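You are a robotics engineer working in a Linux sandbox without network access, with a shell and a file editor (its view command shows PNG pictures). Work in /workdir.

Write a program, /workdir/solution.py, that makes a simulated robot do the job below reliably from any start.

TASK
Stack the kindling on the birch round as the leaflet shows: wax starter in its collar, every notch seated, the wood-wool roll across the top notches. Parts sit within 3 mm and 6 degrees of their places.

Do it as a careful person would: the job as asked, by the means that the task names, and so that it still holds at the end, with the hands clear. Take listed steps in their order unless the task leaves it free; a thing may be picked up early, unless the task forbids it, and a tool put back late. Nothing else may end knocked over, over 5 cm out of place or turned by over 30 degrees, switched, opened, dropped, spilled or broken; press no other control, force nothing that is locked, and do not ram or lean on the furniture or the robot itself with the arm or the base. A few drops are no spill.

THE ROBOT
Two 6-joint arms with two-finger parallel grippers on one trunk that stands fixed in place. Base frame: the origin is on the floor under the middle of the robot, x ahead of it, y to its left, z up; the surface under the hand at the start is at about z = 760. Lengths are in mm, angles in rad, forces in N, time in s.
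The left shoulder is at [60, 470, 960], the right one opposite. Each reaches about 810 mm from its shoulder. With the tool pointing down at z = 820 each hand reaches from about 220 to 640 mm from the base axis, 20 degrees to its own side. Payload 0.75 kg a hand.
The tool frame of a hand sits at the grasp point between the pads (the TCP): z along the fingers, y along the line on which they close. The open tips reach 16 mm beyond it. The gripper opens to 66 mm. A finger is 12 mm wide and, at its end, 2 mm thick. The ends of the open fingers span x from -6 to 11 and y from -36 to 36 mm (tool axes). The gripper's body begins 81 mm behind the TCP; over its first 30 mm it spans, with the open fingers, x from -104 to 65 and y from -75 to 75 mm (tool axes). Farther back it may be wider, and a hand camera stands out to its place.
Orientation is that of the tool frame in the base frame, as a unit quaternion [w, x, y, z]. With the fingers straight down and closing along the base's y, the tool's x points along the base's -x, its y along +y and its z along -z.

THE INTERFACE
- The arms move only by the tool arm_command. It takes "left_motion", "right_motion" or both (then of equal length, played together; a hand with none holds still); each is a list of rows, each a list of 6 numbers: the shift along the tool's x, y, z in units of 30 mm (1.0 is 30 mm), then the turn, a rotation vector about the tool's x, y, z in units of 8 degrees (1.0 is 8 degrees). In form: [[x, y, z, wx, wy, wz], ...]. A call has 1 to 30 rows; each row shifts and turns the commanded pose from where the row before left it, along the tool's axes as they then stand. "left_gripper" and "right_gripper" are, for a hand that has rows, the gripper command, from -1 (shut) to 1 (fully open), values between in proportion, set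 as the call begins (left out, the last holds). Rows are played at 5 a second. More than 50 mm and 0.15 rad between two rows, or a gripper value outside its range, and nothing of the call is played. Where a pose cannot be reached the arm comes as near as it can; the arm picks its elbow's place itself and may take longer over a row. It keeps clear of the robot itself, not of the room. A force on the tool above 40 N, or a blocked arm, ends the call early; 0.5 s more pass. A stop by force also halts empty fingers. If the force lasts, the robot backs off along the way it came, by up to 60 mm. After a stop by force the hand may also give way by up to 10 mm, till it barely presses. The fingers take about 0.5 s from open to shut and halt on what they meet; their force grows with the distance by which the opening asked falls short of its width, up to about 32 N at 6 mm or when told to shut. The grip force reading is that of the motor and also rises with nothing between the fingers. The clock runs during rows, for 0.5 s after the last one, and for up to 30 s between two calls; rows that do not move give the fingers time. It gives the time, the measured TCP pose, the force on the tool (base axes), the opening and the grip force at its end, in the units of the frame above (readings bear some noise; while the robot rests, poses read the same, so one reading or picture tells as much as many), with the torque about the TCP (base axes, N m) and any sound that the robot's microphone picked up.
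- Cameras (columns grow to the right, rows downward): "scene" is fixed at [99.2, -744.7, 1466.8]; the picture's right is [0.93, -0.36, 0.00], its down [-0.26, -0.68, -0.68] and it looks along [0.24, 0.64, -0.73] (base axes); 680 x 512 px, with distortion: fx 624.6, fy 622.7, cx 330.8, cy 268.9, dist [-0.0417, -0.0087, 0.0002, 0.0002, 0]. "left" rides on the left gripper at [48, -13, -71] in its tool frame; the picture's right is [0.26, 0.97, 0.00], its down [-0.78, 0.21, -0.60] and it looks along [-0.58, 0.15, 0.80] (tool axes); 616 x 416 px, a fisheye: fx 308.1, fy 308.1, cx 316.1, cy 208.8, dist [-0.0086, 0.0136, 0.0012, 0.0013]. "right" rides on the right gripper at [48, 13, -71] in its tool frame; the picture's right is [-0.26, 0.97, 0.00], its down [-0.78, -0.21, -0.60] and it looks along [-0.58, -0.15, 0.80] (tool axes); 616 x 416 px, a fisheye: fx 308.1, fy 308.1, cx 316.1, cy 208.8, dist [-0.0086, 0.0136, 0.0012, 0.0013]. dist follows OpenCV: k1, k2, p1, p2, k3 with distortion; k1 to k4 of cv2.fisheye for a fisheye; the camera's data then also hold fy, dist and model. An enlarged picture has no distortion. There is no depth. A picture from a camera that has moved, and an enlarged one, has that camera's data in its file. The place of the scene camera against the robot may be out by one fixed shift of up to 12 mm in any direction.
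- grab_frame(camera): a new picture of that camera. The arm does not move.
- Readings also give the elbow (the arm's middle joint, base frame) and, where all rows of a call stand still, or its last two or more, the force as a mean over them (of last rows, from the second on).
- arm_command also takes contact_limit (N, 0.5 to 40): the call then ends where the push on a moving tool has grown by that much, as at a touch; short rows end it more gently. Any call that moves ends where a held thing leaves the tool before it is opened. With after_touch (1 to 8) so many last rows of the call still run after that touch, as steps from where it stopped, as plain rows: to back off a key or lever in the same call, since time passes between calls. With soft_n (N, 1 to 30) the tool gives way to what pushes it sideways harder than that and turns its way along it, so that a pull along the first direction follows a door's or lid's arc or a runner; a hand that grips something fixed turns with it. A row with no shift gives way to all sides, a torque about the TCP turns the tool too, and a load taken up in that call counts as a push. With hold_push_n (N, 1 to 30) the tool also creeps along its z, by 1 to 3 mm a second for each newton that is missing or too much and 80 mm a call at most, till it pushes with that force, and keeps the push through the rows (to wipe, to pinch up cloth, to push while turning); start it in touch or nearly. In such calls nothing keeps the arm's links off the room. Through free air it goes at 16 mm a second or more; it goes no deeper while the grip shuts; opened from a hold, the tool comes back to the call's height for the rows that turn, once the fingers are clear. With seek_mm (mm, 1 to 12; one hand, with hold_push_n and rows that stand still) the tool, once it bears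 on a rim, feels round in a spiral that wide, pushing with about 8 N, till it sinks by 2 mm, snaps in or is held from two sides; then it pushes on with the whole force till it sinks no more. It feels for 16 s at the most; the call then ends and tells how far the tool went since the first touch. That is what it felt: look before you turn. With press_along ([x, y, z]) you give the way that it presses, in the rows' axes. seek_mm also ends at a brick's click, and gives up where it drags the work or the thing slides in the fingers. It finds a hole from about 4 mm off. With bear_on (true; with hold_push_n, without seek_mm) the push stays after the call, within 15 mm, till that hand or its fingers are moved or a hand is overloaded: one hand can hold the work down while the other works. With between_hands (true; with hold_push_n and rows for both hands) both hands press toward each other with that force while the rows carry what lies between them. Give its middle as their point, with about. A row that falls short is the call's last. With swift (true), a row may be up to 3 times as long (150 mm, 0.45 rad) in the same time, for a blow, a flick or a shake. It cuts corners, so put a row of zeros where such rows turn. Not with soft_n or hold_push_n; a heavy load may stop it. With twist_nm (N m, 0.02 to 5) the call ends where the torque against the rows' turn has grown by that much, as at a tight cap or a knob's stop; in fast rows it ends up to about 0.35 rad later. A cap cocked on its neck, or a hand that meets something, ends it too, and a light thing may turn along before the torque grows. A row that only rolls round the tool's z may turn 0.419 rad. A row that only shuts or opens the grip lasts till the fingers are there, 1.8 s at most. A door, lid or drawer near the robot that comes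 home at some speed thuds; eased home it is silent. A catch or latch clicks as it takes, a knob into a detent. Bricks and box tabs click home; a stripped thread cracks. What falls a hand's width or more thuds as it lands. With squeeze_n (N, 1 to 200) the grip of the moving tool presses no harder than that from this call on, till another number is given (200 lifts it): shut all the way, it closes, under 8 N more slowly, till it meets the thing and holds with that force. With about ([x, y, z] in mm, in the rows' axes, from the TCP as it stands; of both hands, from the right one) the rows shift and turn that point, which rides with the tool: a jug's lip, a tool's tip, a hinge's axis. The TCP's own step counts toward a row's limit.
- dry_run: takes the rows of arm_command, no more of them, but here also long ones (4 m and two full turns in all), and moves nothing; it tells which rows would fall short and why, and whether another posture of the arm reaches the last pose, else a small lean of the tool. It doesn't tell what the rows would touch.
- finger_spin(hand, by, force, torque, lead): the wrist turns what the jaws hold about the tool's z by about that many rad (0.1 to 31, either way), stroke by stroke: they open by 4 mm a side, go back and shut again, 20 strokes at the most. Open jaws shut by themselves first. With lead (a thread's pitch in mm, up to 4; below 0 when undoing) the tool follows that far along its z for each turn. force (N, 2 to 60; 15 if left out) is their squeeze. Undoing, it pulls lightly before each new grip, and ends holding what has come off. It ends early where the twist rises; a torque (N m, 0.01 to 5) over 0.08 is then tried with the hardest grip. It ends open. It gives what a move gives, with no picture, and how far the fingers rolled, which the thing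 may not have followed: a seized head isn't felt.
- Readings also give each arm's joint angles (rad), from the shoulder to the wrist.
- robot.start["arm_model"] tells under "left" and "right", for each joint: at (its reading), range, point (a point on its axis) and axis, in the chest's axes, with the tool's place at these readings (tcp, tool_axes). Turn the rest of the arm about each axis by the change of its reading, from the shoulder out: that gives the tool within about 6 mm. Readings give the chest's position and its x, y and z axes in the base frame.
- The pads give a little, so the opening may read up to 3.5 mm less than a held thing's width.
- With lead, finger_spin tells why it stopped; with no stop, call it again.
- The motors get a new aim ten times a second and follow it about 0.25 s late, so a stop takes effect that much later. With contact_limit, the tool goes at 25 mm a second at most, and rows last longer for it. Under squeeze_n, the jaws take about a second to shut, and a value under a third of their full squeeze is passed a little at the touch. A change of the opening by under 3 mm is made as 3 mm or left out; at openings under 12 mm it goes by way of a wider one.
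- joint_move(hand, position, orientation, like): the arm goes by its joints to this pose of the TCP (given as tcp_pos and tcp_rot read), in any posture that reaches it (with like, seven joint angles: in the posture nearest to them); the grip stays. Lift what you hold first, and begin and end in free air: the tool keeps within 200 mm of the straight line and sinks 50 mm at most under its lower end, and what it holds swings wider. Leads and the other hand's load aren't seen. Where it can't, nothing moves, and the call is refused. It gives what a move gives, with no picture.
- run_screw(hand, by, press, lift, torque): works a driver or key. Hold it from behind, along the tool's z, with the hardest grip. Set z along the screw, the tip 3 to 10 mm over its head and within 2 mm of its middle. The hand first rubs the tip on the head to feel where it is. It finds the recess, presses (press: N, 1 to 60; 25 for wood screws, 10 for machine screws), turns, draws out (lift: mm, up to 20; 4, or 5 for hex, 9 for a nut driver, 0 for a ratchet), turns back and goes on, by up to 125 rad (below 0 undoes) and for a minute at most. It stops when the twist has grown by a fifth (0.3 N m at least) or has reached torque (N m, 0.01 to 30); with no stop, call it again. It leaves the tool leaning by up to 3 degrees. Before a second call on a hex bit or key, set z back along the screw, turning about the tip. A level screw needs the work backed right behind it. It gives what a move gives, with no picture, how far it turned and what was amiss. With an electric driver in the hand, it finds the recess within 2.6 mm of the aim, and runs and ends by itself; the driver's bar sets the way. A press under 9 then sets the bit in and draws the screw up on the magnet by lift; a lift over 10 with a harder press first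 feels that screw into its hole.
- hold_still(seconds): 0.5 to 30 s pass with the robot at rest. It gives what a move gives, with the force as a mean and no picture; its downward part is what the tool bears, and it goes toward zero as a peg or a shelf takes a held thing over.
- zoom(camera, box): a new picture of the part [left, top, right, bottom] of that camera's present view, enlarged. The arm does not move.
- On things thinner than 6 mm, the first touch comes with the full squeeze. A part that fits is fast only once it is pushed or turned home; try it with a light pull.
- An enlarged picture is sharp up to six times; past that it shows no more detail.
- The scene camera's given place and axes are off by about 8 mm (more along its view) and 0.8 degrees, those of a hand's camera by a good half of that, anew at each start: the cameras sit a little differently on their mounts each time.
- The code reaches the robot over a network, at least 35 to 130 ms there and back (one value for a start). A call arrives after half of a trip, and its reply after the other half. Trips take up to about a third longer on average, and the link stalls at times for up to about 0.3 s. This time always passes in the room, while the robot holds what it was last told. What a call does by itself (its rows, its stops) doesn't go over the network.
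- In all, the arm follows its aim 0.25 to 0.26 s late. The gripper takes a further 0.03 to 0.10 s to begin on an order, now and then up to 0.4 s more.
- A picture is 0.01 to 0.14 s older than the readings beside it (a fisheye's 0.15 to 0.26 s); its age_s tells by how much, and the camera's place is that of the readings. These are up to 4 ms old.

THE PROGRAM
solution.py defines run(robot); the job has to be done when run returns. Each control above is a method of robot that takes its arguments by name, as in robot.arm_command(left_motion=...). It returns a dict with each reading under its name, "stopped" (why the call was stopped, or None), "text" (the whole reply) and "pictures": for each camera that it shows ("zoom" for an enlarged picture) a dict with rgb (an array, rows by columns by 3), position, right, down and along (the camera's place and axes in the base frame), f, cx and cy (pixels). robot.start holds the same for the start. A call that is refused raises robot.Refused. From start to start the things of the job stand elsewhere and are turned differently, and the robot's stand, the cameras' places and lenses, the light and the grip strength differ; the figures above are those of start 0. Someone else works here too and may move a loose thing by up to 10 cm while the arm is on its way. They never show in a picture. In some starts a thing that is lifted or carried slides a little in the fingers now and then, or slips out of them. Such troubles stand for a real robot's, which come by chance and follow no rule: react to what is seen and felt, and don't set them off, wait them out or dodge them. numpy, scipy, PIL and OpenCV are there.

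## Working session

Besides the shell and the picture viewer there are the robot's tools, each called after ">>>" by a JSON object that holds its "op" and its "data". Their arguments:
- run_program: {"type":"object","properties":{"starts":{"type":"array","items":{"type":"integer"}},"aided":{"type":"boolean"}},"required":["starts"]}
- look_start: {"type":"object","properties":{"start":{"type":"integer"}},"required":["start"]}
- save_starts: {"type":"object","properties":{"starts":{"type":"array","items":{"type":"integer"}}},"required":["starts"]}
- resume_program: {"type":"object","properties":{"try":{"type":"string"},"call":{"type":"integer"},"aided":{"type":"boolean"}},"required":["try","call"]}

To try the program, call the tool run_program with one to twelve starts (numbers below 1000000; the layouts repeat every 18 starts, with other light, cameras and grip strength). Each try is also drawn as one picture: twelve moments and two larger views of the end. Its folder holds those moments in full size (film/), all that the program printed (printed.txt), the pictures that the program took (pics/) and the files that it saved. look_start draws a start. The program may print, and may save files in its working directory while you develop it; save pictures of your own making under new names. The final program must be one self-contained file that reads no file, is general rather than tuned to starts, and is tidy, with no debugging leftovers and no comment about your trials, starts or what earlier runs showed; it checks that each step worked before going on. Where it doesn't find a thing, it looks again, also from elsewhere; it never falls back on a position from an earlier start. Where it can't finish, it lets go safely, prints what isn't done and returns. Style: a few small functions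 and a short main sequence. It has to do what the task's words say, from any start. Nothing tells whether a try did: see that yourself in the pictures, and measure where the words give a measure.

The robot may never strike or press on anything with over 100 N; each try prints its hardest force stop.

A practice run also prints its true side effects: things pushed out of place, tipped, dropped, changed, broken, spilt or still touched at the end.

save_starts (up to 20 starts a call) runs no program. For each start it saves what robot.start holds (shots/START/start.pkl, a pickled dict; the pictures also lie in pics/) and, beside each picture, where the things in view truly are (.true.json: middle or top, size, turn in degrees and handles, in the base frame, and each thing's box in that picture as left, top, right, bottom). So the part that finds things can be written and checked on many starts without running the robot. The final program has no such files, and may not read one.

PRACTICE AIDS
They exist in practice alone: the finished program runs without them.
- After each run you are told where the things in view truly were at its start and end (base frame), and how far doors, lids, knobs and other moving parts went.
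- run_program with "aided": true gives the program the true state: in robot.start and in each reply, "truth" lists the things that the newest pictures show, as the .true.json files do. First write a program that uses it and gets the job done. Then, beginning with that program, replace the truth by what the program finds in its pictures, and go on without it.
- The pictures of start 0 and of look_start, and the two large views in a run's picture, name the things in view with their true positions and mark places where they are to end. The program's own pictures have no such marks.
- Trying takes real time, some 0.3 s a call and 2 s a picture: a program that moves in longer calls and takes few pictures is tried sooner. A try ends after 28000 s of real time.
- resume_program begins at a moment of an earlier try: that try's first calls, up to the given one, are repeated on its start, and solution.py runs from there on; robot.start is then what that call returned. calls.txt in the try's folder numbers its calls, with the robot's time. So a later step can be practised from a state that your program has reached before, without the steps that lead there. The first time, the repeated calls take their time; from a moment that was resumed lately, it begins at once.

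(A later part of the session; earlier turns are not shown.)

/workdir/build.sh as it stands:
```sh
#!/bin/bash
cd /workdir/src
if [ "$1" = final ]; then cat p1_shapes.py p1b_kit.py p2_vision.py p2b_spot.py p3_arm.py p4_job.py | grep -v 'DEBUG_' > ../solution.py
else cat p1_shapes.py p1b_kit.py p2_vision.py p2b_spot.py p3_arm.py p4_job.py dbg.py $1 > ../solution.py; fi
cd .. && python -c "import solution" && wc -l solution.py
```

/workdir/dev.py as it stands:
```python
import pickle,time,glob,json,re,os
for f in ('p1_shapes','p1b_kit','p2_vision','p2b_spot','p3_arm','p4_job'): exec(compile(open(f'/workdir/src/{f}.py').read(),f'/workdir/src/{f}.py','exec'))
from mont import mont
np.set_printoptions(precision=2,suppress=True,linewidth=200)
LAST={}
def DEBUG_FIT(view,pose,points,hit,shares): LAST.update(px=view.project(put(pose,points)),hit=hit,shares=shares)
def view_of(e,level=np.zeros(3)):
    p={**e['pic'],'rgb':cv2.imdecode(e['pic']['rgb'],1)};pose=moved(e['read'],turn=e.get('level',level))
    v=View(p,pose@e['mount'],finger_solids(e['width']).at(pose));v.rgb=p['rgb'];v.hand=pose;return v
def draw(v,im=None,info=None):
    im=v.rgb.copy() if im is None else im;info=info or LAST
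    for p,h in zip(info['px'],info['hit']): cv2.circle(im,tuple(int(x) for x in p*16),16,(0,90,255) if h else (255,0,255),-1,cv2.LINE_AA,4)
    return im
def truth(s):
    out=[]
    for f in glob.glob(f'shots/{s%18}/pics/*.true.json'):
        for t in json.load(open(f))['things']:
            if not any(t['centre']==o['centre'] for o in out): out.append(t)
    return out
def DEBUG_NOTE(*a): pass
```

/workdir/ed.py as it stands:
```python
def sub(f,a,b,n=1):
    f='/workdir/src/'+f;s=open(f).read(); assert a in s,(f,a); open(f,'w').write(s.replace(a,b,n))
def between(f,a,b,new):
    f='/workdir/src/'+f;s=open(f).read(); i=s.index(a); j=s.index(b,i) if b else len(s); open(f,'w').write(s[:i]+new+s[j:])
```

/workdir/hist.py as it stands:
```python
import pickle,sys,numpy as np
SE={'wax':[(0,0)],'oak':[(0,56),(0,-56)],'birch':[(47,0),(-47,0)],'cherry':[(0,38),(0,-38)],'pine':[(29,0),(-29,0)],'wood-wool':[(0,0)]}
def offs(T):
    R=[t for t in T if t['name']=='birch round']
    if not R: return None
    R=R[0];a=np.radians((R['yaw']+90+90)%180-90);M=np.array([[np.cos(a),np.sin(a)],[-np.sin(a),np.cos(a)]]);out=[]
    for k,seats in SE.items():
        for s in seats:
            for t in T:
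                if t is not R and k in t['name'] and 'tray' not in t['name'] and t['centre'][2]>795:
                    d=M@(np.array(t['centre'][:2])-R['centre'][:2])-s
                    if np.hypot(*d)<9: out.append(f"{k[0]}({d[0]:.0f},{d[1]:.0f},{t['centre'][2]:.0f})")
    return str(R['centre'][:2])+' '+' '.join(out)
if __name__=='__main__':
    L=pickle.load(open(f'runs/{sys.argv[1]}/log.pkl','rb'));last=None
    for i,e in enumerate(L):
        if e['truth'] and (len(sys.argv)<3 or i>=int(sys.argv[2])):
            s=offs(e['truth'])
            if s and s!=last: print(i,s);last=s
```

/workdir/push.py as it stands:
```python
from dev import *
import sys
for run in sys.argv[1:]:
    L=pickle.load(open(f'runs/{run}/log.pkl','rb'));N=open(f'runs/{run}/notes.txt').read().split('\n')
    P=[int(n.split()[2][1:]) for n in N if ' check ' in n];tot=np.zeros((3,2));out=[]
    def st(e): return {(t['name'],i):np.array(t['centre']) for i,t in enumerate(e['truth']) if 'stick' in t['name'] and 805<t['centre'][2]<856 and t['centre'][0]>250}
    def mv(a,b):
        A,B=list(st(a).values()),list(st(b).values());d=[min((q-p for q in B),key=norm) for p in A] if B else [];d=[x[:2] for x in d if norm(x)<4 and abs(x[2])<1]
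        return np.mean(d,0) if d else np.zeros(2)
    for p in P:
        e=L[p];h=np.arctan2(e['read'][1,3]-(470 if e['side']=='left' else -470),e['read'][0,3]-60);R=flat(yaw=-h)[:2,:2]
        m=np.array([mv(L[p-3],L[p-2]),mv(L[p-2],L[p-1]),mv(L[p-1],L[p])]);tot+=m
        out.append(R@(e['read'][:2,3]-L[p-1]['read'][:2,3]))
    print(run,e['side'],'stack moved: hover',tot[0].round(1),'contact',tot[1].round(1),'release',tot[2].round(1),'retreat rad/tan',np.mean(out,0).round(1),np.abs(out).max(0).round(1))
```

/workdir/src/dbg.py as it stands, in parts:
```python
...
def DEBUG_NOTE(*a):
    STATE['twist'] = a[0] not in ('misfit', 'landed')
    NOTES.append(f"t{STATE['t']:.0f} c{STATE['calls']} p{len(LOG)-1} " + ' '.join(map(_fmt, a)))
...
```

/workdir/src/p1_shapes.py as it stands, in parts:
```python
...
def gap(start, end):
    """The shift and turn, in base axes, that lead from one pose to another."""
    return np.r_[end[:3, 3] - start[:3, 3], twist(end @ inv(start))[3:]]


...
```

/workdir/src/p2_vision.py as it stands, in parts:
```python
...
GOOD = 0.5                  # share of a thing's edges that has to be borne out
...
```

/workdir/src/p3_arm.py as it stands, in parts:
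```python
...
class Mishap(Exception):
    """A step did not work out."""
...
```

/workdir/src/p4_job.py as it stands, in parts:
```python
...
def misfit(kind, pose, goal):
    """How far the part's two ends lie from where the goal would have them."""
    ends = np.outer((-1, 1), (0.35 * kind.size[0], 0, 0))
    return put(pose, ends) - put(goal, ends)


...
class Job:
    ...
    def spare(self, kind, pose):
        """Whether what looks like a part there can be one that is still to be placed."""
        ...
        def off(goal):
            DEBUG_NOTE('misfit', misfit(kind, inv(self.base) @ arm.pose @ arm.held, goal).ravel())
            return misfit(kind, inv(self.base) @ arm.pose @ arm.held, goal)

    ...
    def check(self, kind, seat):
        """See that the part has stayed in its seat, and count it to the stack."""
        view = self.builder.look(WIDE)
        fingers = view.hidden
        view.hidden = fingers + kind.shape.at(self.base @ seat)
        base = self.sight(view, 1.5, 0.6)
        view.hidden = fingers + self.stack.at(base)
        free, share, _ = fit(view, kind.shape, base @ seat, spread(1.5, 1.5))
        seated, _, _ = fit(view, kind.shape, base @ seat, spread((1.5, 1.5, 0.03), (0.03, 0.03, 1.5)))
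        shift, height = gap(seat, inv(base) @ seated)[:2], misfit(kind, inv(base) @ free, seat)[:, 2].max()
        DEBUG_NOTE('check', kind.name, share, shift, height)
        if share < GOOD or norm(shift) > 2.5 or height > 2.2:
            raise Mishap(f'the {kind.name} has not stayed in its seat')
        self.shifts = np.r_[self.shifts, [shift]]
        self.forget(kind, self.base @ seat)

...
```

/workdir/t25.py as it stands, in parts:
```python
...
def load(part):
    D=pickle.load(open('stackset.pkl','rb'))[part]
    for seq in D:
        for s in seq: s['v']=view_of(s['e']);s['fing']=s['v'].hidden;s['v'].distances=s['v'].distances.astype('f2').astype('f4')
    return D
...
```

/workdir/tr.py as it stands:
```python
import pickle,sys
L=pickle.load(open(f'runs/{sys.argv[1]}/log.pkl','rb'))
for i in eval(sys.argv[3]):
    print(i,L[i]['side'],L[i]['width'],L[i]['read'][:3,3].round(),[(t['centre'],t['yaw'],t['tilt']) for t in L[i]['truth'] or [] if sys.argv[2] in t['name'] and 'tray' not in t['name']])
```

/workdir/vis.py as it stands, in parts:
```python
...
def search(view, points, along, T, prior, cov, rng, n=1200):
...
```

```bash
cd /workdir && python - <<'EOF'
from ed import *
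sub('p4_job.py','''        shift, height = gap(seat, inv(base) @ seated)[:2], misfit(kind, inv(base) @ free, seat)[:, 2].max()
        DEBUG_NOTE('check', kind.name, share, shift, height)
        if share < GOOD or norm(shift) > 2.5 or height > 2.2:
            raise Mishap(f'the {kind.name} has not stayed in its seat')
        self.shifts = np.r_[self.shifts, [shift]]
''','''        off, height = gap(seat, inv(base) @ seated), misfit(kind, inv(base) @ free, seat)[:, 2].max()
        DEBUG_NOTE('check', kind.name, share, off, height)
        if share < GOOD or norm(off[:2]) > 2.5 or abs(off[5]) > 0.08 or height > 2.2:
            raise Mishap(f'the {kind.name} has not stayed in its seat')
        self.shifts = np.r_[self.shifts, [off[:2]]]
''')
EOF
./build.sh && cat > res.py <<'EOF'
"""Final true offsets of the parts in the round's frame, and mishaps, for the given runs."""
import sys,glob,pickle,re,numpy as np
from hist import SE
for d in sorted(sum([glob.glob(f'runs/{a}*') for a in sys.argv[1:]],[])):
    try: L=pickle.load(open(d+'/log.pkl','rb'));N=open(d+'/notes.txt').read().split('\n')
    except Exception as x: print(d,x);continue
    T=L[-1]['truth'] or [];R=[t for t in T if t['name']=='birch round'];out=[];worst=0
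    if R:
        R=R[0];a=np.radians(R['yaw']%180-90);M=np.array([[np.cos(a),np.sin(a)],[-np.sin(a),np.cos(a)]])
        for k,seats in SE.items():
            for s in seats:
                for t in T:
                    if t is not R and k in t['name'] and 'tray' not in t['name'] and t['centre'][2]>795:
                        o=M@(np.array(t['centre'][:2])-R['centre'][:2])-s
                        if np.hypot(*o)<9: out.append(f"{k[0]}({o[0]:.0f},{o[1]:.0f})");worst=max(worst,np.hypot(*o))
    print(d[5:],L[-1]['side'],len(out),'worst %.1f'%worst,' '.join(out).replace('-0','0'),'retries',sum(bool(re.search('landed [1-9]',n)) for n in N),N[-2].split()[0])
    for n in N:
        if 'MISHAP' in n: print('    ',n[:120])
EOF
python res.py 014 | cut -c1-170
```

```text
939 solution.py
014_start0 right 10 worst 3.6 w(-1,-1) o(0,-1) o(1,-1) b(0,-2) b(0,-2) c(-1,-2) c(0,-2) p(-1,-3) p(-1,-3) w(-2,-3) retries 1 t480
014_start10 right 10 worst 3.6 w(0,0) o(-1,-1) o(-1,-1) b(-2,-1) b(-2,-2) c(-1,-1) c(-2,-1) p(-1,-1) p(-1,-2) w(-3,-2) retries 3 t507
     t129 c79 p24 MISHAP the left arm stopped in row 3 (left hand): the held thing left the tool; the commanded pose is now t
014_start11 right 10 worst 1.7 w(-1,0) o(0,0) o(0,0) b(1,-1) b(1,-1) c(1,-1) c(0,0) p(0,-1) p(0,0) w(0,0) retries 1 t501
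014_start14 right 10 worst 2.0 w(1,1) o(0,0) o(0,0) b(0,1) b(0,1) c(0,1) c(0,1) p(0,1) p(0,2) w(0,2) retries 2 t498
     t307 c191 p52 MISHAP the cherry stick is no longer where it was
014_start15 right 10 worst 2.0 w(1,1) o(0,-1) o(0,-1) b(0,-2) b(0,-1) c(0,-1) c(0,-1) p(0,-2) p(0,-1) w(0,0) retries 2 t533
     t443 c269 p72 MISHAP the left arm stopped in row 3 (left hand): the held thing left the tool; the commanded pose is now 
014_start7 left 10 worst 1.6 w(0,0) o(0,-1) o(0,-1) b(0,-2) b(0,-1) c(0,-1) c(1,-1) p(0,-1) p(0,-1) w(0,-1) retries 0 t502
```

>>> {"op": "run_program", "data": {"starts": [0,10,26,27,30,34], "aided": true}}

```text
start 0: the program ran to its end; ended at 41 s after 19 calls; force stops 0; side effects: none; picture: runs/016_start0/film.png
truly, at the start (base frame, mm): birch round middle [388.0, -73.0, 784.0], turned -94.0 degrees; notched oak stick middle [373.0, 317.0, 776.0], turned 177.0 degrees; notched oak stick middle [370.0, -415.0, 776.0], turned -180.0 degrees; notched birch stick middle [370.0, -468.0, 776.0], turned -180.0 degrees; notched birch stick middle [368.0, 211.0, 776.0], turned 177.0 degrees; notched cherry stick middle [371.0, 264.0, 776.0], turned 177.0 degrees; notched cherry stick middle [370.0, -309.0, 776.0], turned -180.0 degrees; notched pine stick middle [370.0, -362.0, 776.0], turned -180.0 degrees; notched pine stick middle [366.0, 158.0, 776.0], turned 177.0 degrees; wax starter middle [333.0, 103.0, 777.0], turned 87.0 degrees; wood-wool roll middle [370.0, -254.0, 779.0], turned 90.0 degrees; green kindling tray middle [368.0, 209.0, 765.0], turned -93.0 degrees; black kindling tray middle [370.0, -360.0, 765.0], turned -90.0 degrees; kindling leaflet middle [648.0, -92.0, 893.0], turned -85.0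 degrees; teaspoon middle [590.0, -440.0, 767.0], turned 170.0 degrees
truly, at the end (base frame, mm): birch round middle [388.0, -73.0, 784.0], turned -94.0 degrees; notched oak stick middle [373.0, 317.0, 776.0], turned 177.0 degrees; notched oak stick middle [370.0, -415.0, 776.0], turned -180.0 degrees; notched birch stick middle [370.0, -468.0, 776.0], turned -180.0 degrees; notched birch stick middle [368.0, 211.0, 776.0], turned 177.0 degrees; notched cherry stick middle [371.0, 264.0, 776.0], turned 177.0 degrees; notched cherry stick middle [370.0, -309.0, 776.0], turned -180.0 degrees; notched pine stick middle [370.0, -362.0, 776.0], turned -180.0 degrees; notched pine stick middle [366.0, 158.0, 776.0], turned 177.0 degrees; wax starter middle [333.0, 103.0, 777.0], turned 87.0 degrees; wood-wool roll middle [370.0, -254.0, 779.0], turned 90.0 degrees; green kindling tray middle [368.0, 209.0, 765.0], turned -93.0 degrees; green shorts middle [393.0, 528.0, 792.0], its own corners (two of the hem, then the upper outer ends) [[400.0, 573.0, 768.0], [394.0, 470.0, 767.0], [382.0, 479.0, 793.0], [348.0, 481.0, 767.0]], the middle of its top edge [403.0, 440.0, 803.0], 27% lying open; flat shorts basket middle [380.0, 515.0, 775.0], turned 90.0 degrees; remote power key middle [550.0, 272.0, 784.0], slid to -0.0 (shut 0.0, open 2.0); left table drawer middle [410.0, 300.0, 650.0], slid to 0.0 (shut 0.0, open 330.0)
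truly, parts that move: remote power key slides from 0 (shut) to 2 (open) mm: -0 at the start, -0 to -0 on the way, -0 at the end; left table drawer slides from 0 (shut) to 330 (open) mm: 0 at the start, 0 to 0 on the way, 0 at the end
Traceback (most recent call last):
  File "solution.py", line 935, in run
    try: _run(Spy(robot))
         ~~~~^^^^^^^^^^^^
  File "solution.py", line 891, in run
    job.add(kind, seat)
    ~~~~~~~^^^^^^^^^^^^
  File "solution.py", line 874, in add
    self.relay(carrier) if carrier else self.pick(kind)
                                        ~~~~~~~~~^^^^^^
  File "solution.py", line 750, in pick
    arm, hand, pose = self.find(kind)
                      ~~~~~~~~~^^^^^^
  File "solution.py", line 739, in find
    if found := self.inspect(kind, hint):
                ~~~~~~~~~~~~^^^^^^^^^^^^
  File "solution.py", line 720, in inspect
    guesses = self.guesses(view, kind, pose[2, 3]) + [(0, pose)] * self.spare(kind, pose)
                                                     ~~~~~~~~~~~~^~~~~~~~~~~~~~~~~~~~~~~~
TypeError: can't multiply sequence by non-int of type 'numpy.bool'

real 46 s steps 1 mishaps 0

start 10: the program ran to its end; ended at 43 s after 19 calls; force stops 0; side effects: none; picture: runs/016_start10/film.png
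truly, at the start (base frame, mm): birch round middle [411.0, -66.0, 784.0], turned -92.0 degrees; notched oak stick middle [370.0, 318.0, 776.0], turned -180.0 degrees; notched oak stick middle [354.0, -410.0, 776.0], turned -179.0 degrees; notched birch stick middle [355.0, -463.0, 776.0], turned -179.0 degrees; notched birch stick middle [370.0, 212.0, 776.0], turned -180.0 degrees; notched cherry stick middle [370.0, 265.0, 776.0], turned -180.0 degrees; notched cherry stick middle [352.0, -304.0, 776.0], turned -179.0 degrees; notched pine stick middle [353.0, -357.0, 776.0], turned -179.0 degrees; notched pine stick middle [370.0, 159.0, 776.0], turned -180.0 degrees; wax starter middle [340.0, 103.0, 777.0], turned 90.0 degrees; wood-wool roll middle [351.0, -249.0, 779.0], turned 91.0 degrees; green kindling tray middle [370.0, 210.0, 765.0], turned -90.0 degrees; black kindling tray middle [353.0, -355.0, 765.0], turned -89.0 degrees; teaspoon middle [590.0, -440.0, 767.0], turned 170.0 degrees; remote power key middle [550.0, 272.0, 784.0], slid to -0.0 (shut 0.0, open 2.0); mug middle [600.0, -560.0, 807.0], turned -120.0 degrees
truly, at the end (base frame, mm): birch round middle [411.0, -66.0, 784.0], turned -92.0 degrees; notched oak stick middle [370.0, 318.0, 776.0], turned -180.0 degrees; notched oak stick middle [354.0, -410.0, 776.0], turned -179.0 degrees; notched birch stick middle [355.0, -463.0, 776.0], turned -179.0 degrees; notched birch stick middle [370.0, 212.0, 776.0], turned -180.0 degrees; notched cherry stick middle [370.0, 265.0, 776.0], turned -180.0 degrees; notched cherry stick middle [352.0, -304.0, 776.0], turned -179.0 degrees; notched pine stick middle [353.0, -357.0, 776.0], turned -179.0 degrees; notched pine stick middle [370.0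, 159.0, 776.0], turned -180.0 degrees; wax starter middle [340.0, 103.0, 777.0], turned 90.0 degrees; wood-wool roll middle [351.0, -249.0, 779.0], turned 91.0 degrees; green kindling tray middle [370.0, 210.0, 765.0], turned -90.0 degrees; green shorts middle [393.0, 528.0, 792.0], its own corners (two of the hem, then the upper outer ends) [[400.0, 572.0, 768.0], [394.0, 469.0, 767.0], [382.0, 479.0, 793.0], [348.0, 480.0, 767.0]], the middle of its top edge [403.0, 440.0, 803.0], 27% lying open; flat shorts basket middle [380.0, 515.0, 775.0], turned 90.0 degrees; remote power key middle [550.0, 272.0, 784.0], slid to -0.0 (shut 0.0, open 2.0); left table drawer middle [410.0, 300.0, 650.0], slid to 0.0 (shut 0.0, open 330.0)
truly, parts that move: remote power key slides from 0 (shut) to 2 (open) mm: -0 at the start, -0 to -0 on the way, -0 at the end; left table drawer slides from 0 (shut) to 330 (open) mm: 0 at the start, 0 to 0 on the way, 0 at the end
Traceback (most recent call last):
  File "solution.py", line 935, in run
    try: _run(Spy(robot))
         ~~~~^^^^^^^^^^^^
  File "solution.py", line 891, in run
    job.add(kind, seat)
    ~~~~~~~^^^^^^^^^^^^
  File "solution.py", line 874, in add
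    self.relay(carrier) if carrier else self.pick(kind)
                                        ~~~~~~~~~^^^^^^
  File "solution.py", line 750, in pick
    arm, hand, pose = self.find(kind)
                      ~~~~~~~~~^^^^^^
  File "solution.py", line 739, in find
    if found := self.inspect(kind, hint):
                ~~~~~~~~~~~~^^^^^^^^^^^^
  File "solution.py", line 720, in inspect
    guesses = self.guesses(view, kind, pose[2, 3]) + [(0, pose)] * self.spare(kind, pose)
                                                     ~~~~~~~~~~~~^~~~~~~~~~~~~~~~~~~~~~~~
TypeError: can't multiply sequence by non-int of type 'numpy.bool'

real 46 s steps 1 mishaps 0

start 26: the program ran to its end; ended at 46 s after 20 calls; force stops 0; side effects: none; picture: runs/016_start26/film.png
truly, at the start (base frame, mm): birch round middle [391.0, 239.0, 784.0], turned -90.0 degrees; notched oak stick middle [370.0, 618.0, 776.0], turned -180.0 degrees; notched oak stick middle [364.0, -114.0, 776.0], turned 173.0 degrees; notched birch stick middle [358.0, -167.0, 776.0], turned 173.0 degrees; notched birch stick middle [370.0, 512.0, 776.0], turned -180.0 degrees; notched cherry stick middle [370.0, 565.0, 776.0], turned -180.0 degrees; notched cherry stick middle [377.0, -9.0, 776.0], turned 173.0 degrees; notched pine stick middle [371.0, -62.0, 776.0], turned 173.0 degrees; notched pine stick middle [370.0, 459.0, 776.0], turned -180.0 degrees; wax starter middle [340.0, 403.0, 777.0], turned 90.0 degrees; wood-wool roll middle [384.0, 45.0, 779.0], turned 83.0 degrees; black kindling tray middle [371.0, -60.0, 765.0], turned -97.0 degrees; green kindling tray middle [370.0, 510.0, 765.0], turned -90.0 degrees; remote power key middle [550.0, 572.0, 784.0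], slid to -0.0 (shut 0.0, open 2.0); remote louder key middle [584.0, 570.0, 784.0], slid to -0.0 (shut 0.0, open 2.0); remote channel key middle [584.0, 590.0, 784.0], slid to -0.0 (shut 0.0, open 2.0)
truly, at the end (base frame, mm): birch round middle [391.0, 239.0, 784.0], turned -90.0 degrees; notched oak stick middle [370.0, 618.0, 776.0], turned -180.0 degrees; notched oak stick middle [364.0, -114.0, 776.0], turned 173.0 degrees; notched birch stick middle [358.0, -167.0, 776.0], turned 173.0 degrees; notched birch stick middle [370.0, 512.0, 776.0], turned -180.0 degrees; notched cherry stick middle [370.0, 565.0, 776.0], turned -180.0 degrees; notched cherry stick middle [377.0, -9.0, 776.0], turned 173.0 degrees; notched pine stick middle [371.0, -62.0, 776.0], turned 173.0 degrees; notched pine stick middle [370.0, 459.0, 776.0], turned -180.0 degrees; wax starter middle [340.0, 403.0, 777.0], turned 90.0 degrees; wood-wool roll middle [384.0, 45.0, 779.0], turned 83.0 degrees; green kindling tray middle [370.0, 510.0, 765.0], turned -90.0 degrees; orange t-shirt middle [366.0, -376.0, 803.0], its own corners (two of the hem, then the upper outer ends) [[409.0, -295.0, 768.0], [436.0, -462.0, 778.0], [382.0, -440.0, 767.0], [366.0, -341.0, 767.0]], the middle of its top edge [308.0, -463.0, 773.0], 19% lying open; flat t-shirt basket middle [380.0, -365.0, 775.0], turned 90.0 degrees; remote power key middle [550.0, 572.0, 784.0], slid to -0.0 (shut 0.0, open 2.0); left table drawer middle [410.0, 600.0, 650.0], slid to 0.0 (shut 0.0, open 330.0)
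truly, parts that move: remote power key slides from 0 (shut) to 2 (open) mm: -0 at the start, -0 to -0 on the way, -0 at the end; remote louder key slides from 0 (shut) to 2 (open) mm: -0 at the start, -0 to -0 on the way, -0 at the end; remote channel key slides from 0 (shut) to 2 (open) mm: -0 at the start, -0 to -0 on the way, -0 at the end; right table drawer slides from 0 (shut) to 330 (open) mm: 0 at the start, 0 to 0 on the way, 0 at the end; left table drawer slides from 0 (shut) to 330 (open) mm: 0 at the start, 0 to 0 on the way, 0 at the end
Traceback (most recent call last):
  File "solution.py", line 935, in run
    try: _run(Spy(robot))
         ~~~~^^^^^^^^^^^^
  File "solution.py", line 891, in run
    job.add(kind, seat)
    ~~~~~~~^^^^^^^^^^^^
  File "solution.py", line 874, in add
    self.relay(carrier) if carrier else self.pick(kind)
                                        ~~~~~~~~~^^^^^^
  File "solution.py", line 750, in pick
    arm, hand, pose = self.find(kind)
                      ~~~~~~~~~^^^^^^
  File "solution.py", line 739, in find
    if found := self.inspect(kind, hint):
                ~~~~~~~~~~~~^^^^^^^^^^^^
  File "solution.py", line 720, in inspect
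    guesses = self.guesses(view, kind, pose[2, 3]) + [(0, pose)] * self.spare(kind, pose)
                                                     ~~~~~~~~~~~~^~~~~~~~~~~~~~~~~~~~~~~~
TypeError: can't multiply sequence by non-int of type 'numpy.bool'

real 50 s steps 1 mishaps 0

start 27: the program ran to its end; ended at 47 s after 20 calls; force stops 0; side effects: none; picture: runs/016_start27/film.png
truly, at the start (base frame, mm): birch round middle [413.0, 120.0, 784.0], turned -90.0 degrees; notched oak stick middle [359.0, 516.0, 776.0], turned 178.0 degrees; notched oak stick middle [386.0, -207.0, 776.0], turned -179.0 degrees; notched birch stick middle [387.0, -260.0, 776.0], turned -179.0 degrees; notched birch stick middle [356.0, 410.0, 776.0], turned 178.0 degrees; notched cherry stick middle [358.0, 463.0, 776.0], turned 178.0 degrees; notched cherry stick middle [384.0, -101.0, 776.0], turned -179.0 degrees; notched pine stick middle [385.0, -154.0, 776.0], turned -179.0 degrees; notched pine stick middle [355.0, 357.0, 776.0], turned 178.0 degrees; wax starter middle [323.0, 302.0, 777.0], turned 88.0 degrees; wood-wool roll middle [383.0, -46.0, 779.0], turned 91.0 degrees; black kindling tray middle [385.0, -152.0, 765.0], turned -89.0 degrees; green kindling tray middle [356.0, 408.0, 765.0], turned -92.0 degrees; remote power key middle [550.0, 472.0, 784.0], slid to -0.0 (shut 0.0, open 2.0); kindling leaflet middle [663.0, 112.0, 893.0], turned -89.0 degrees; teaspoon middle [590.0, -240.0, 767.0], turned 170.0 degrees
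truly, at the end (base frame, mm): birch round middle [413.0, 120.0, 784.0], turned -90.0 degrees; notched oak stick middle [359.0, 516.0, 776.0], turned 178.0 degrees; notched oak stick middle [386.0, -207.0, 776.0], turned -179.0 degrees; notched birch stick middle [387.0, -260.0, 776.0], turned -179.0 degrees; notched birch stick middle [356.0, 410.0, 776.0], turned 178.0 degrees; notched cherry stick middle [358.0, 463.0, 776.0], turned 178.0 degrees; notched cherry stick middle [384.0, -101.0, 776.0], turned -179.0 degrees; notched pine stick middle [385.0, -154.0, 776.0], turned -179.0 degrees; notched pine stick middle [355.0, 357.0, 776.0], turned 178.0 degrees; wax starter middle [323.0, 302.0, 777.0], turned 88.0 degrees; wood-wool roll middle [383.0, -46.0, 779.0], turned 91.0 degrees; green kindling tray middle [356.0, 408.0, 765.0], turned -92.0 degrees; orange t-shirt middle [366.0, -476.0, 803.0], its own corners (two of the hem, then the upper outer ends) [[409.0, -395.0, 768.0], [436.0, -562.0, 778.0], [383.0, -540.0, 767.0], [366.0, -441.0, 767.0]], the middle of its top edge [308.0, -563.0, 773.0], 19% lying open; flat t-shirt basket middle [380.0, -465.0, 775.0], turned 90.0 degrees; remote power key middle [550.0, 472.0, 784.0], slid to -0.0 (shut 0.0, open 2.0); left table drawer middle [410.0, 500.0, 650.0], slid to 0.0 (shut 0.0, open 330.0)
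truly, parts that move: remote power key slides from 0 (shut) to 2 (open) mm: -0 at the start, -0 to -0 on the way, -0 at the end; remote louder key slides from 0 (shut) to 2 (open) mm: -0 at the start, -0 to -0 on the way, -0 at the end; remote channel key slides from 0 (shut) to 2 (open) mm: -0 at the start, -0 to -0 on the way, -0 at the end; left table drawer slides from 0 (shut) to 330 (open) mm: 0 at the start, 0 to 0 on the way, 0 at the end
Traceback (most recent call last):
  File "solution.py", line 935, in run
    try: _run(Spy(robot))
         ~~~~^^^^^^^^^^^^
  File "solution.py", line 891, in run
    job.add(kind, seat)
    ~~~~~~~^^^^^^^^^^^^
  File "solution.py", line 874, in add
    self.relay(carrier) if carrier else self.pick(kind)
                                        ~~~~~~~~~^^^^^^
  File "solution.py", line 750, in pick
    arm, hand, pose = self.find(kind)
                      ~~~~~~~~~^^^^^^
  File "solution.py", line 739, in find
    if found := self.inspect(kind, hint):
                ~~~~~~~~~~~~^^^^^^^^^^^^
  File "solution.py", line 720, in inspect
    guesses = self.guesses(view, kind, pose[2, 3]) + [(0, pose)] * self.spare(kind, pose)
                                                     ~~~~~~~~~~~~^~~~~~~~~~~~~~~~~~~~~~~~
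TypeError: can't multiply sequence by non-int of type 'numpy.bool'

real 56 s steps 1 mishaps 0

start 30: the program ran to its end; ended at 47 s after 20 calls; force stops 0; side effects: none; picture: runs/016_start30/film.png
truly, at the start (base frame, mm): birch round middle [374.0, 136.0, 784.0], turned -89.0 degrees; notched oak stick middle [370.0, 518.0, 776.0], turned -180.0 degrees; notched oak stick middle [351.0, -217.0, 776.0], turned -178.0 degrees; notched birch stick middle [353.0, -270.0, 776.0], turned -178.0 degrees; notched birch stick middle [370.0, 412.0, 776.0], turned -180.0 degrees; notched cherry stick middle [370.0, 465.0, 776.0], turned -180.0 degrees; notched cherry stick middle [348.0, -111.0, 776.0], turned -178.0 degrees; notched pine stick middle [350.0, -164.0, 776.0], turned -178.0 degrees; notched pine stick middle [370.0, 359.0, 776.0], turned -180.0 degrees; wax starter middle [340.0, 303.0, 777.0], turned 90.0 degrees; wood-wool roll middle [347.0, -56.0, 779.0], turned 92.0 degrees; black kindling tray middle [350.0, -162.0, 765.0], turned -88.0 degrees; green kindling tray middle [370.0, 410.0, 765.0], turned -90.0 degrees; kindling leaflet middle [615.0, 116.0, 893.0], turned -92.0 degrees
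truly, at the end (base frame, mm): birch round middle [374.0, 136.0, 784.0], turned -89.0 degrees; notched oak stick middle [370.0, 518.0, 776.0], turned -180.0 degrees; notched oak stick middle [351.0, -217.0, 776.0], turned -178.0 degrees; notched birch stick middle [353.0, -270.0, 776.0], turned -178.0 degrees; notched birch stick middle [370.0, 412.0, 776.0], turned -180.0 degrees; notched cherry stick middle [370.0, 465.0, 776.0], turned -180.0 degrees; notched cherry stick middle [348.0, -111.0, 776.0], turned -178.0 degrees; notched pine stick middle [350.0, -164.0, 776.0], turned -178.0 degrees; notched pine stick middle [370.0, 359.0, 776.0], turned -180.0 degrees; wax starter middle [340.0, 303.0, 777.0], turned 90.0 degrees; wood-wool roll middle [347.0, -56.0, 779.0], turned 92.0 degrees; green kindling tray middle [370.0, 410.0, 765.0], turned -90.0 degrees; orange t-shirt middle [366.0, -476.0, 803.0], its own corners (two of the hem, then the upper outer ends) [[409.0, -395.0, 768.0], [435.0, -563.0, 778.0], [382.0, -541.0, 767.0], [365.0, -441.0, 767.0]], the middle of its top edge [308.0, -564.0, 773.0], 19% lying open; flat t-shirt basket middle [380.0, -465.0, 775.0], turned 90.0 degrees; left table drawer middle [410.0, 500.0, 650.0], slid to 0.0 (shut 0.0, open 330.0); kindling leaflet middle [615.0, 116.0, 893.0], turned -92.0 degrees
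truly, parts that move: left table drawer slides from 0 (shut) to 330 (open) mm: 0 at the start, 0 to 0 on the way, 0 at the end; remote power key slides from 0 (shut) to 2 (open) mm: -0 at the start, -0 to -0 on the way, -0 at the end; remote louder key slides from 0 (shut) to 2 (open) mm: -0 at the start, -0 to -0 on the way, -0 at the end
Traceback (most recent call last):
  File "solution.py", line 935, in run
    try: _run(Spy(robot))
         ~~~~^^^^^^^^^^^^
  File "solution.py", line 891, in run
    job.add(kind, seat)
    ~~~~~~~^^^^^^^^^^^^
  File "solution.py", line 874, in add
    self.relay(carrier) if carrier else self.pick(kind)
                                        ~~~~~~~~~^^^^^^
  File "solution.py", line 750, in pick
    arm, hand, pose = self.find(kind)
                      ~~~~~~~~~^^^^^^
  File "solution.py", line 739, in find
    if found := self.inspect(kind, hint):
                ~~~~~~~~~~~~^^^^^^^^^^^^
  File "solution.py", line 720, in inspect
    guesses = self.guesses(view, kind, pose[2, 3]) + [(0, pose)] * self.spare(kind, pose)
                                                     ~~~~~~~~~~~~^~~~~~~~~~~~~~~~~~~~~~~~
TypeError: can't multiply sequence by non-int of type 'numpy.bool'

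real 53 s steps 1 mishaps 0

start 34: the program ran to its end; ended at 45 s after 20 calls; force stops 0; side effects: none; picture: runs/016_start34/film.png
truly, at the start (base frame, mm): birch round middle [407.0, 232.0, 784.0], turned -92.0 degrees; notched oak stick middle [386.0, 618.0, 776.0], turned 177.0 degrees; notched oak stick middle [377.0, -115.0, 776.0], turned 177.0 degrees; notched birch stick middle [374.0, -168.0, 776.0], turned 177.0 degrees; notched birch stick middle [382.0, 512.0, 776.0], turned 177.0 degrees; notched cherry stick middle [384.0, 565.0, 776.0], turned 177.0 degrees; notched cherry stick middle [384.0, -10.0, 776.0], turned 177.0 degrees; notched pine stick middle [381.0, -63.0, 776.0], turned 177.0 degrees; notched pine stick middle [379.0, 459.0, 776.0], turned 177.0 degrees; wax starter middle [347.0, 405.0, 777.0], turned 87.0 degrees; wood-wool roll middle [387.0, 45.0, 779.0], turned 87.0 degrees; black kindling tray middle [381.0, -61.0, 765.0], turned -93.0 degrees; green kindling tray middle [381.0, 510.0, 765.0], turned -93.0 degrees; kindling leaflet middle [664.0, 211.0, 893.0], turned -89.0 degrees; remote power key middle [550.0, 572.0, 784.0], slid to -0.0 (shut 0.0, open 2.0); right table drawer middle [410.0, -100.0, 650.0], slid to 0.0 (shut 0.0, open 330.0)
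truly, at the end (base frame, mm): birch round middle [407.0, 232.0, 784.0], turned -92.0 degrees; notched oak stick middle [386.0, 618.0, 776.0], turned 177.0 degrees; notched oak stick middle [377.0, -115.0, 776.0], turned 177.0 degrees; notched birch stick middle [374.0, -168.0, 776.0], turned 177.0 degrees; notched birch stick middle [382.0, 512.0, 776.0], turned 177.0 degrees; notched cherry stick middle [384.0, 565.0, 776.0], turned 177.0 degrees; notched cherry stick middle [384.0, -10.0, 776.0], turned 177.0 degrees; notched pine stick middle [381.0, -63.0, 776.0], turned 177.0 degrees; notched pine stick middle [379.0, 459.0, 776.0], turned 177.0 degrees; wax starter middle [347.0, 405.0, 777.0], turned 87.0 degrees; wood-wool roll middle [387.0, 45.0, 779.0], turned 87.0 degrees; green kindling tray middle [381.0, 510.0, 765.0], turned -93.0 degrees; orange t-shirt middle [366.0, -376.0, 803.0], its own corners (two of the hem, then the upper outer ends) [[409.0, -295.0, 768.0], [435.0, -463.0, 778.0], [382.0, -441.0, 767.0], [365.0, -341.0, 767.0]], the middle of its top edge [308.0, -464.0, 773.0], 19% lying open; flat t-shirt basket middle [380.0, -365.0, 775.0], turned 90.0 degrees; remote power key middle [550.0, 572.0, 784.0], slid to -0.0 (shut 0.0, open 2.0); left table drawer middle [410.0, 600.0, 650.0], slid to 0.0 (shut 0.0, open 330.0)
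truly, parts that move: remote power key slides from 0 (shut) to 2 (open) mm: -0 at the start, -0 to -0 on the way, -0 at the end; right table drawer slides from 0 (shut) to 330 (open) mm: 0 at the start, 0 to 0 on the way, 0 at the end; remote louder key slides from 0 (shut) to 2 (open) mm: -0 at the start, -0 to -0 on the way, -0 at the end; remote channel key slides from 0 (shut) to 2 (open) mm: -0 at the start, -0 to -0 on the way, -0 at the end; left table drawer slides from 0 (shut) to 330 (open) mm: 0 at the start, 0 to 0 on the way, 0 at the end
Traceback (most recent call last):
  File "solution.py", line 935, in run
    try: _run(Spy(robot))
         ~~~~^^^^^^^^^^^^
  File "solution.py", line 891, in run
    job.add(kind, seat)
    ~~~~~~~^^^^^^^^^^^^
  File "solution.py", line 874, in add
    self.relay(carrier) if carrier else self.pick(kind)
                                        ~~~~~~~~~^^^^^^
  File "solution.py", line 750, in pick
    arm, hand, pose = self.find(kind)
                      ~~~~~~~~~^^^^^^
  File "solution.py", line 739, in find
    if found := self.inspect(kind, hint):
                ~~~~~~~~~~~~^^^^^^^^^^^^
  File "solution.py", line 720, in inspect
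    guesses = self.guesses(view, kind, pose[2, 3]) + [(0, pose)] * self.spare(kind, pose)
                                                     ~~~~~~~~~~~~^~~~~~~~~~~~~~~~~~~~~~~~
TypeError: can't multiply sequence by non-int of type 'numpy.bool'

real 54 s steps 1 mishaps 0
```

```bash
cd /workdir && python - <<'EOF'
from ed import *
sub('p4_job.py',' + [(0, pose)] * self.spare(kind, pose)',' + [(0, pose)]')
EOF
./build.sh && python -m pyflakes solution.py 2>&1 | head
```

```text
939 solution.py
python3.13: No module named pyflakes
```

>>> {"op": "run_program", "data": {"starts": [0], "aided": true}}

```text
start 0: the program ran to its end; ended at 514 s after 322 calls; force stops 0; side effects: none; picture: runs/017_start0/film.png
truly, at the start (base frame, mm): birch round middle [388.0, -73.0, 784.0], turned -94.0 degrees; notched oak stick middle [373.0, 317.0, 776.0], turned 177.0 degrees; notched oak stick middle [370.0, -415.0, 776.0], turned -180.0 degrees; notched birch stick middle [370.0, -468.0, 776.0], turned -180.0 degrees; notched birch stick middle [368.0, 211.0, 776.0], turned 177.0 degrees; notched cherry stick middle [371.0, 264.0, 776.0], turned 177.0 degrees; notched cherry stick middle [370.0, -309.0, 776.0], turned -180.0 degrees; notched pine stick middle [370.0, -362.0, 776.0], turned -180.0 degrees; notched pine stick middle [366.0, 158.0, 776.0], turned 177.0 degrees; wax starter middle [333.0, 103.0, 777.0], turned 87.0 degrees; wood-wool roll middle [370.0, -254.0, 779.0], turned 90.0 degrees; green kindling tray middle [368.0, 209.0, 765.0], turned -93.0 degrees; black kindling tray middle [370.0, -360.0, 765.0], turned -90.0 degrees; kindling leaflet middle [648.0, -92.0, 893.0], turned -85.0 degrees; teaspoon middle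 [590.0, -440.0, 767.0], turned 170.0 degrees
truly, at the end (base frame, mm): birch round middle [388.0, -72.0, 784.0], turned -94.0 degrees; notched oak stick middle [385.0, -128.0, 811.0], turned -4.0 degrees; notched oak stick middle [392.0, -16.0, 811.0], turned 177.0 degrees; notched birch stick middle [435.0, -75.0, 825.0], turned -94.0 degrees; notched birch stick middle [342.0, -69.0, 825.0], turned 86.0 degrees; notched cherry stick middle [386.0, -110.0, 839.0], turned -4.0 degrees; notched cherry stick middle [392.0, -34.0, 839.0], turned 176.0 degrees; notched pine stick middle [360.0, -70.0, 853.0], turned -94.0 degrees; notched pine stick middle [418.0, -74.0, 853.0], turned 86.0 degrees; wax starter middle [389.0, -73.0, 802.0], turned 73.0 degrees; wood-wool roll middle [388.0, -72.0, 873.0], turned 86.0 degrees; green shorts middle [393.0, 528.0, 792.0], its own corners (two of the hem, then the upper outer ends) [[400.0, 573.0, 768.0], [394.0, 470.0, 767.0], [382.0, 479.0, 793.0], [348.0, 481.0, 767.0]], the middle of its top edge [403.0, 440.0, 803.0], 27% lying open; black kindling tray middle [370.0, -360.0, 765.0], turned -90.0 degrees; flat shorts basket middle [380.0, 515.0, 775.0], turned 90.0 degrees; green kindling tray middle [368.0, 209.0, 765.0], turned -93.0 degrees; orange t-shirt middle [366.0, -676.0, 803.0], its own corners (two of the hem, then the upper outer ends) [[409.0, -595.0, 768.0], [436.0, -762.0, 778.0], [383.0, -740.0, 767.0], [366.0, -641.0, 767.0]], the middle of its top edge [308.0, -763.0, 773.0], 19% lying open
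truly, parts that move: remote power key slides from 0 (shut) to 2 (open) mm: -0 at the start, -0 to -0 on the way, -0 at the end; left table drawer slides from 0 (shut) to 330 (open) mm: 0 at the start, 0 to 0 on the way, 0 at the end; remote channel key slides from 0 (shut) to 2 (open) mm: -0 at the start, -0 to -0 on the way, -0 at the end; right table drawer slides from 0 (shut) to 330 (open) mm: 0 at the start, 0 to 0 on the way, 0 at the end; remote louder key slides from 0 (shut) to 2 (open) mm: -0 at the start, -0 to -0 on the way, -0 at the end; remote quieter key slides from 0 (shut) to 2 (open) mm: -0 at the start, -0 to -0 on the way, -0 at the end
real 551 s steps 10 mishaps 1
```

```bash
cd /workdir && python res.py 017 && grep -E "MISHAP|landed|check|mount|FINAL" runs/017_start0/notes.txt | cut -c1-170 && OMP_NUM_THREADS=1 python push.py 017_start0
```

```text
017_start0 right 10 worst 1.4 w(1,-1) o(0,0) o(1,0) b(0,0) b(1,0) c(1,0) c(1,0) p(1,0) p(1,0) w(0,0) retries 0 t510
     t372 c231 p59 MISHAP the pine stick is no longer where it was
t8 c4 p-1 mount 1.00
t24 c11 p2 mount 1.00
t62 c34 p11 landed 0 [-0.0 -1.2 0.5 -0.0 -1.2 0.8] [0.0 0.0] []
t65 c37 p12 check wax starter 0.89 [0.7 -0.7 -0.0 0.0 -0.0 0.1] -0.14
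t127 c74 p20 landed 0 [0.5 0.7 -0.3 0.5 0.5 0.2] [0.1 0.2] [0.6 -0.6]
t130 c77 p21 check oak stick 0.95 [0.6 0.7 0.0 -0.0 -0.0 -0.1] 0.74
t160 c96 p26 landed 0 [0.4 -0.4 0.1 0.4 0.0 0.5] [0.3 0.1] [0.7 -0.4 0.5 0.4]
t163 c99 p27 check oak stick 0.98 [0.5 -0.1 0.0 0.0 -0.0 0.2] 0.19
t191 c117 p32 landed 0 [0.1 -0.1 0.1 -0.4 -0.1 0.2] [0.2 0.1] [0.8 -0.6 0.5 0.3 0.6 0.0]
t194 c120 p33 check birch stick 0.91 [-0.1 -0.0 -0.0 0.0 -0.0 0.2] 0.10
t262 c160 p41 landed 0 [0.6 -0.2 -0.1 1.1 -0.2 0.6] [0.5 0.0] [0.8 -0.5 0.4 0.3 0.7 0.0 0.0 -0.1]
t265 c163 p42 check birch stick 1.00 [1.1 0.1 0.0 0.0 -0.0 -0.3] 0.47
t326 c200 p50 landed 0 [-0.1 -1.2 -0.3 -0.1 -0.7 -0.6] [0.4 -0.2] [0.6 -0.3 0.6 -0.0 0.3 -0.5 -0.2 -0.3 0.6 -0.6]
t330 c203 p51 check cherry stick 0.94 [-0.1 -0.9 -0.0 -0.0 0.0 0.1] 0.05
t355 c221 p56 landed 0 [0.4 0.3 -0.3 0.4 0.4 0.1] [0.6 -0.1] [0.6 -0.2 0.8 -0.3 0.1 0.0 -0.2 -0.4 0.4 -0.5 -0.2 -1.3]
t358 c224 p57 check cherry stick 0.92 [0.4 0.3 0.0 0.0 0.0 0.1] 0.48
t372 c231 p59 MISHAP the pine stick is no longer where it was
t439 c273 p68 landed 0 [0.4 -0.2 0.1 0.5 -0.2 0.3] [0.7 -0.2] [0.6 -0.7 0.3 -0.0 -0.1 0.7 -0.1 -0.5 0.2 -0.4 -0.5 -1.1 0.2 0.6]
t443 c276 p69 check pine stick 0.98 [0.6 -0.2 0.0 0.0 -0.0 -0.1] 0.71
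t474 c296 p74 landed 0 [0.6 -0.2 0.1 0.3 -0.2 0.2] [0.8 -0.3] [0.9 -0.5 0.5 0.2 0.1 0.9 0.4 -0.1 0.4 0.1 0.0 -0.4 1.0 1.2 1.0 0.4]
t477 c299 p75 check pine stick 0.89 [0.8 -0.0 0.0 0.0 0.0 0.2] 0.75
t507 c318 p80 landed 0 [-0.6 0.1 0.1 -0.6 -0.1 0.3] [0.7 -0.3] [1.0 -0.6 0.6 0.3 0.5 -0.1 0.7 0.0 1.0 0.5 0.4 -0.2 1.2 0.8 1.2 0.5 0.8 0.0]
t510 c321 p81 check wood-wool roll 0.96 [-0.4 0.1 0.0 0.0 -0.0 -0.1] 0.54
t510 c321 p81 FINAL [0.9 -0.6 0.6 0.0 0.5 -0.2 0.8 -0.0 1.0 0.5 0.4 -0.5 1.3 0.7 1.4 0.7 0.9 0.1 -0.4 0.1]
017_start0 right stack moved: hover [0. 0.] contact [0.3 0.3] release [0.  0.5] retreat rad/tan [ 0.5 -0.5] [2.5 1.8]
```

```bash
cd /workdir && python tr.py 017_start0 pine "range(58,62)"; grep -E " p(58|59|60) " runs/017_start0/notes.txt | cut -c1-150
```

```text
58 left 65.8 [336. 166. 862.] [([370.0, -362.0, 776.0], -180.0, 0), ([366.0, 158.0, 776.0], 177.0, 0)]
59 left 35.9 [369. 158. 819.] [([370.0, -362.0, 776.0], -180.0, 0), ([403.0, 218.0, 776.0], 176.0, 0)]
60 left 65.8 [334. 165. 861.] [([370.0, -362.0, 776.0], -180.0, 0), ([403.0, 218.0, 776.0], 176.0, 0)]
61 left 65.8 [370. 223. 858.] [([370.0, -362.0, 776.0], -180.0, 0), ([403.0, 218.0, 776.0], 176.0, 0)]
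t368 c228 p58 recognise pine stick 0 0.96 0.45 [367 160 776 yaw -3 tilt 0.3]
t372 c231 p59 track 0.19 [6.5 4.8 1.5 0.5 -0.5 0.1]
t372 c231 p59 MISHAP the pine stick is no longer where it was
t376 c234 p60 recognise pine stick 0 0.93 0.70 [405 220 776 yaw -4 tilt 0.9]
```

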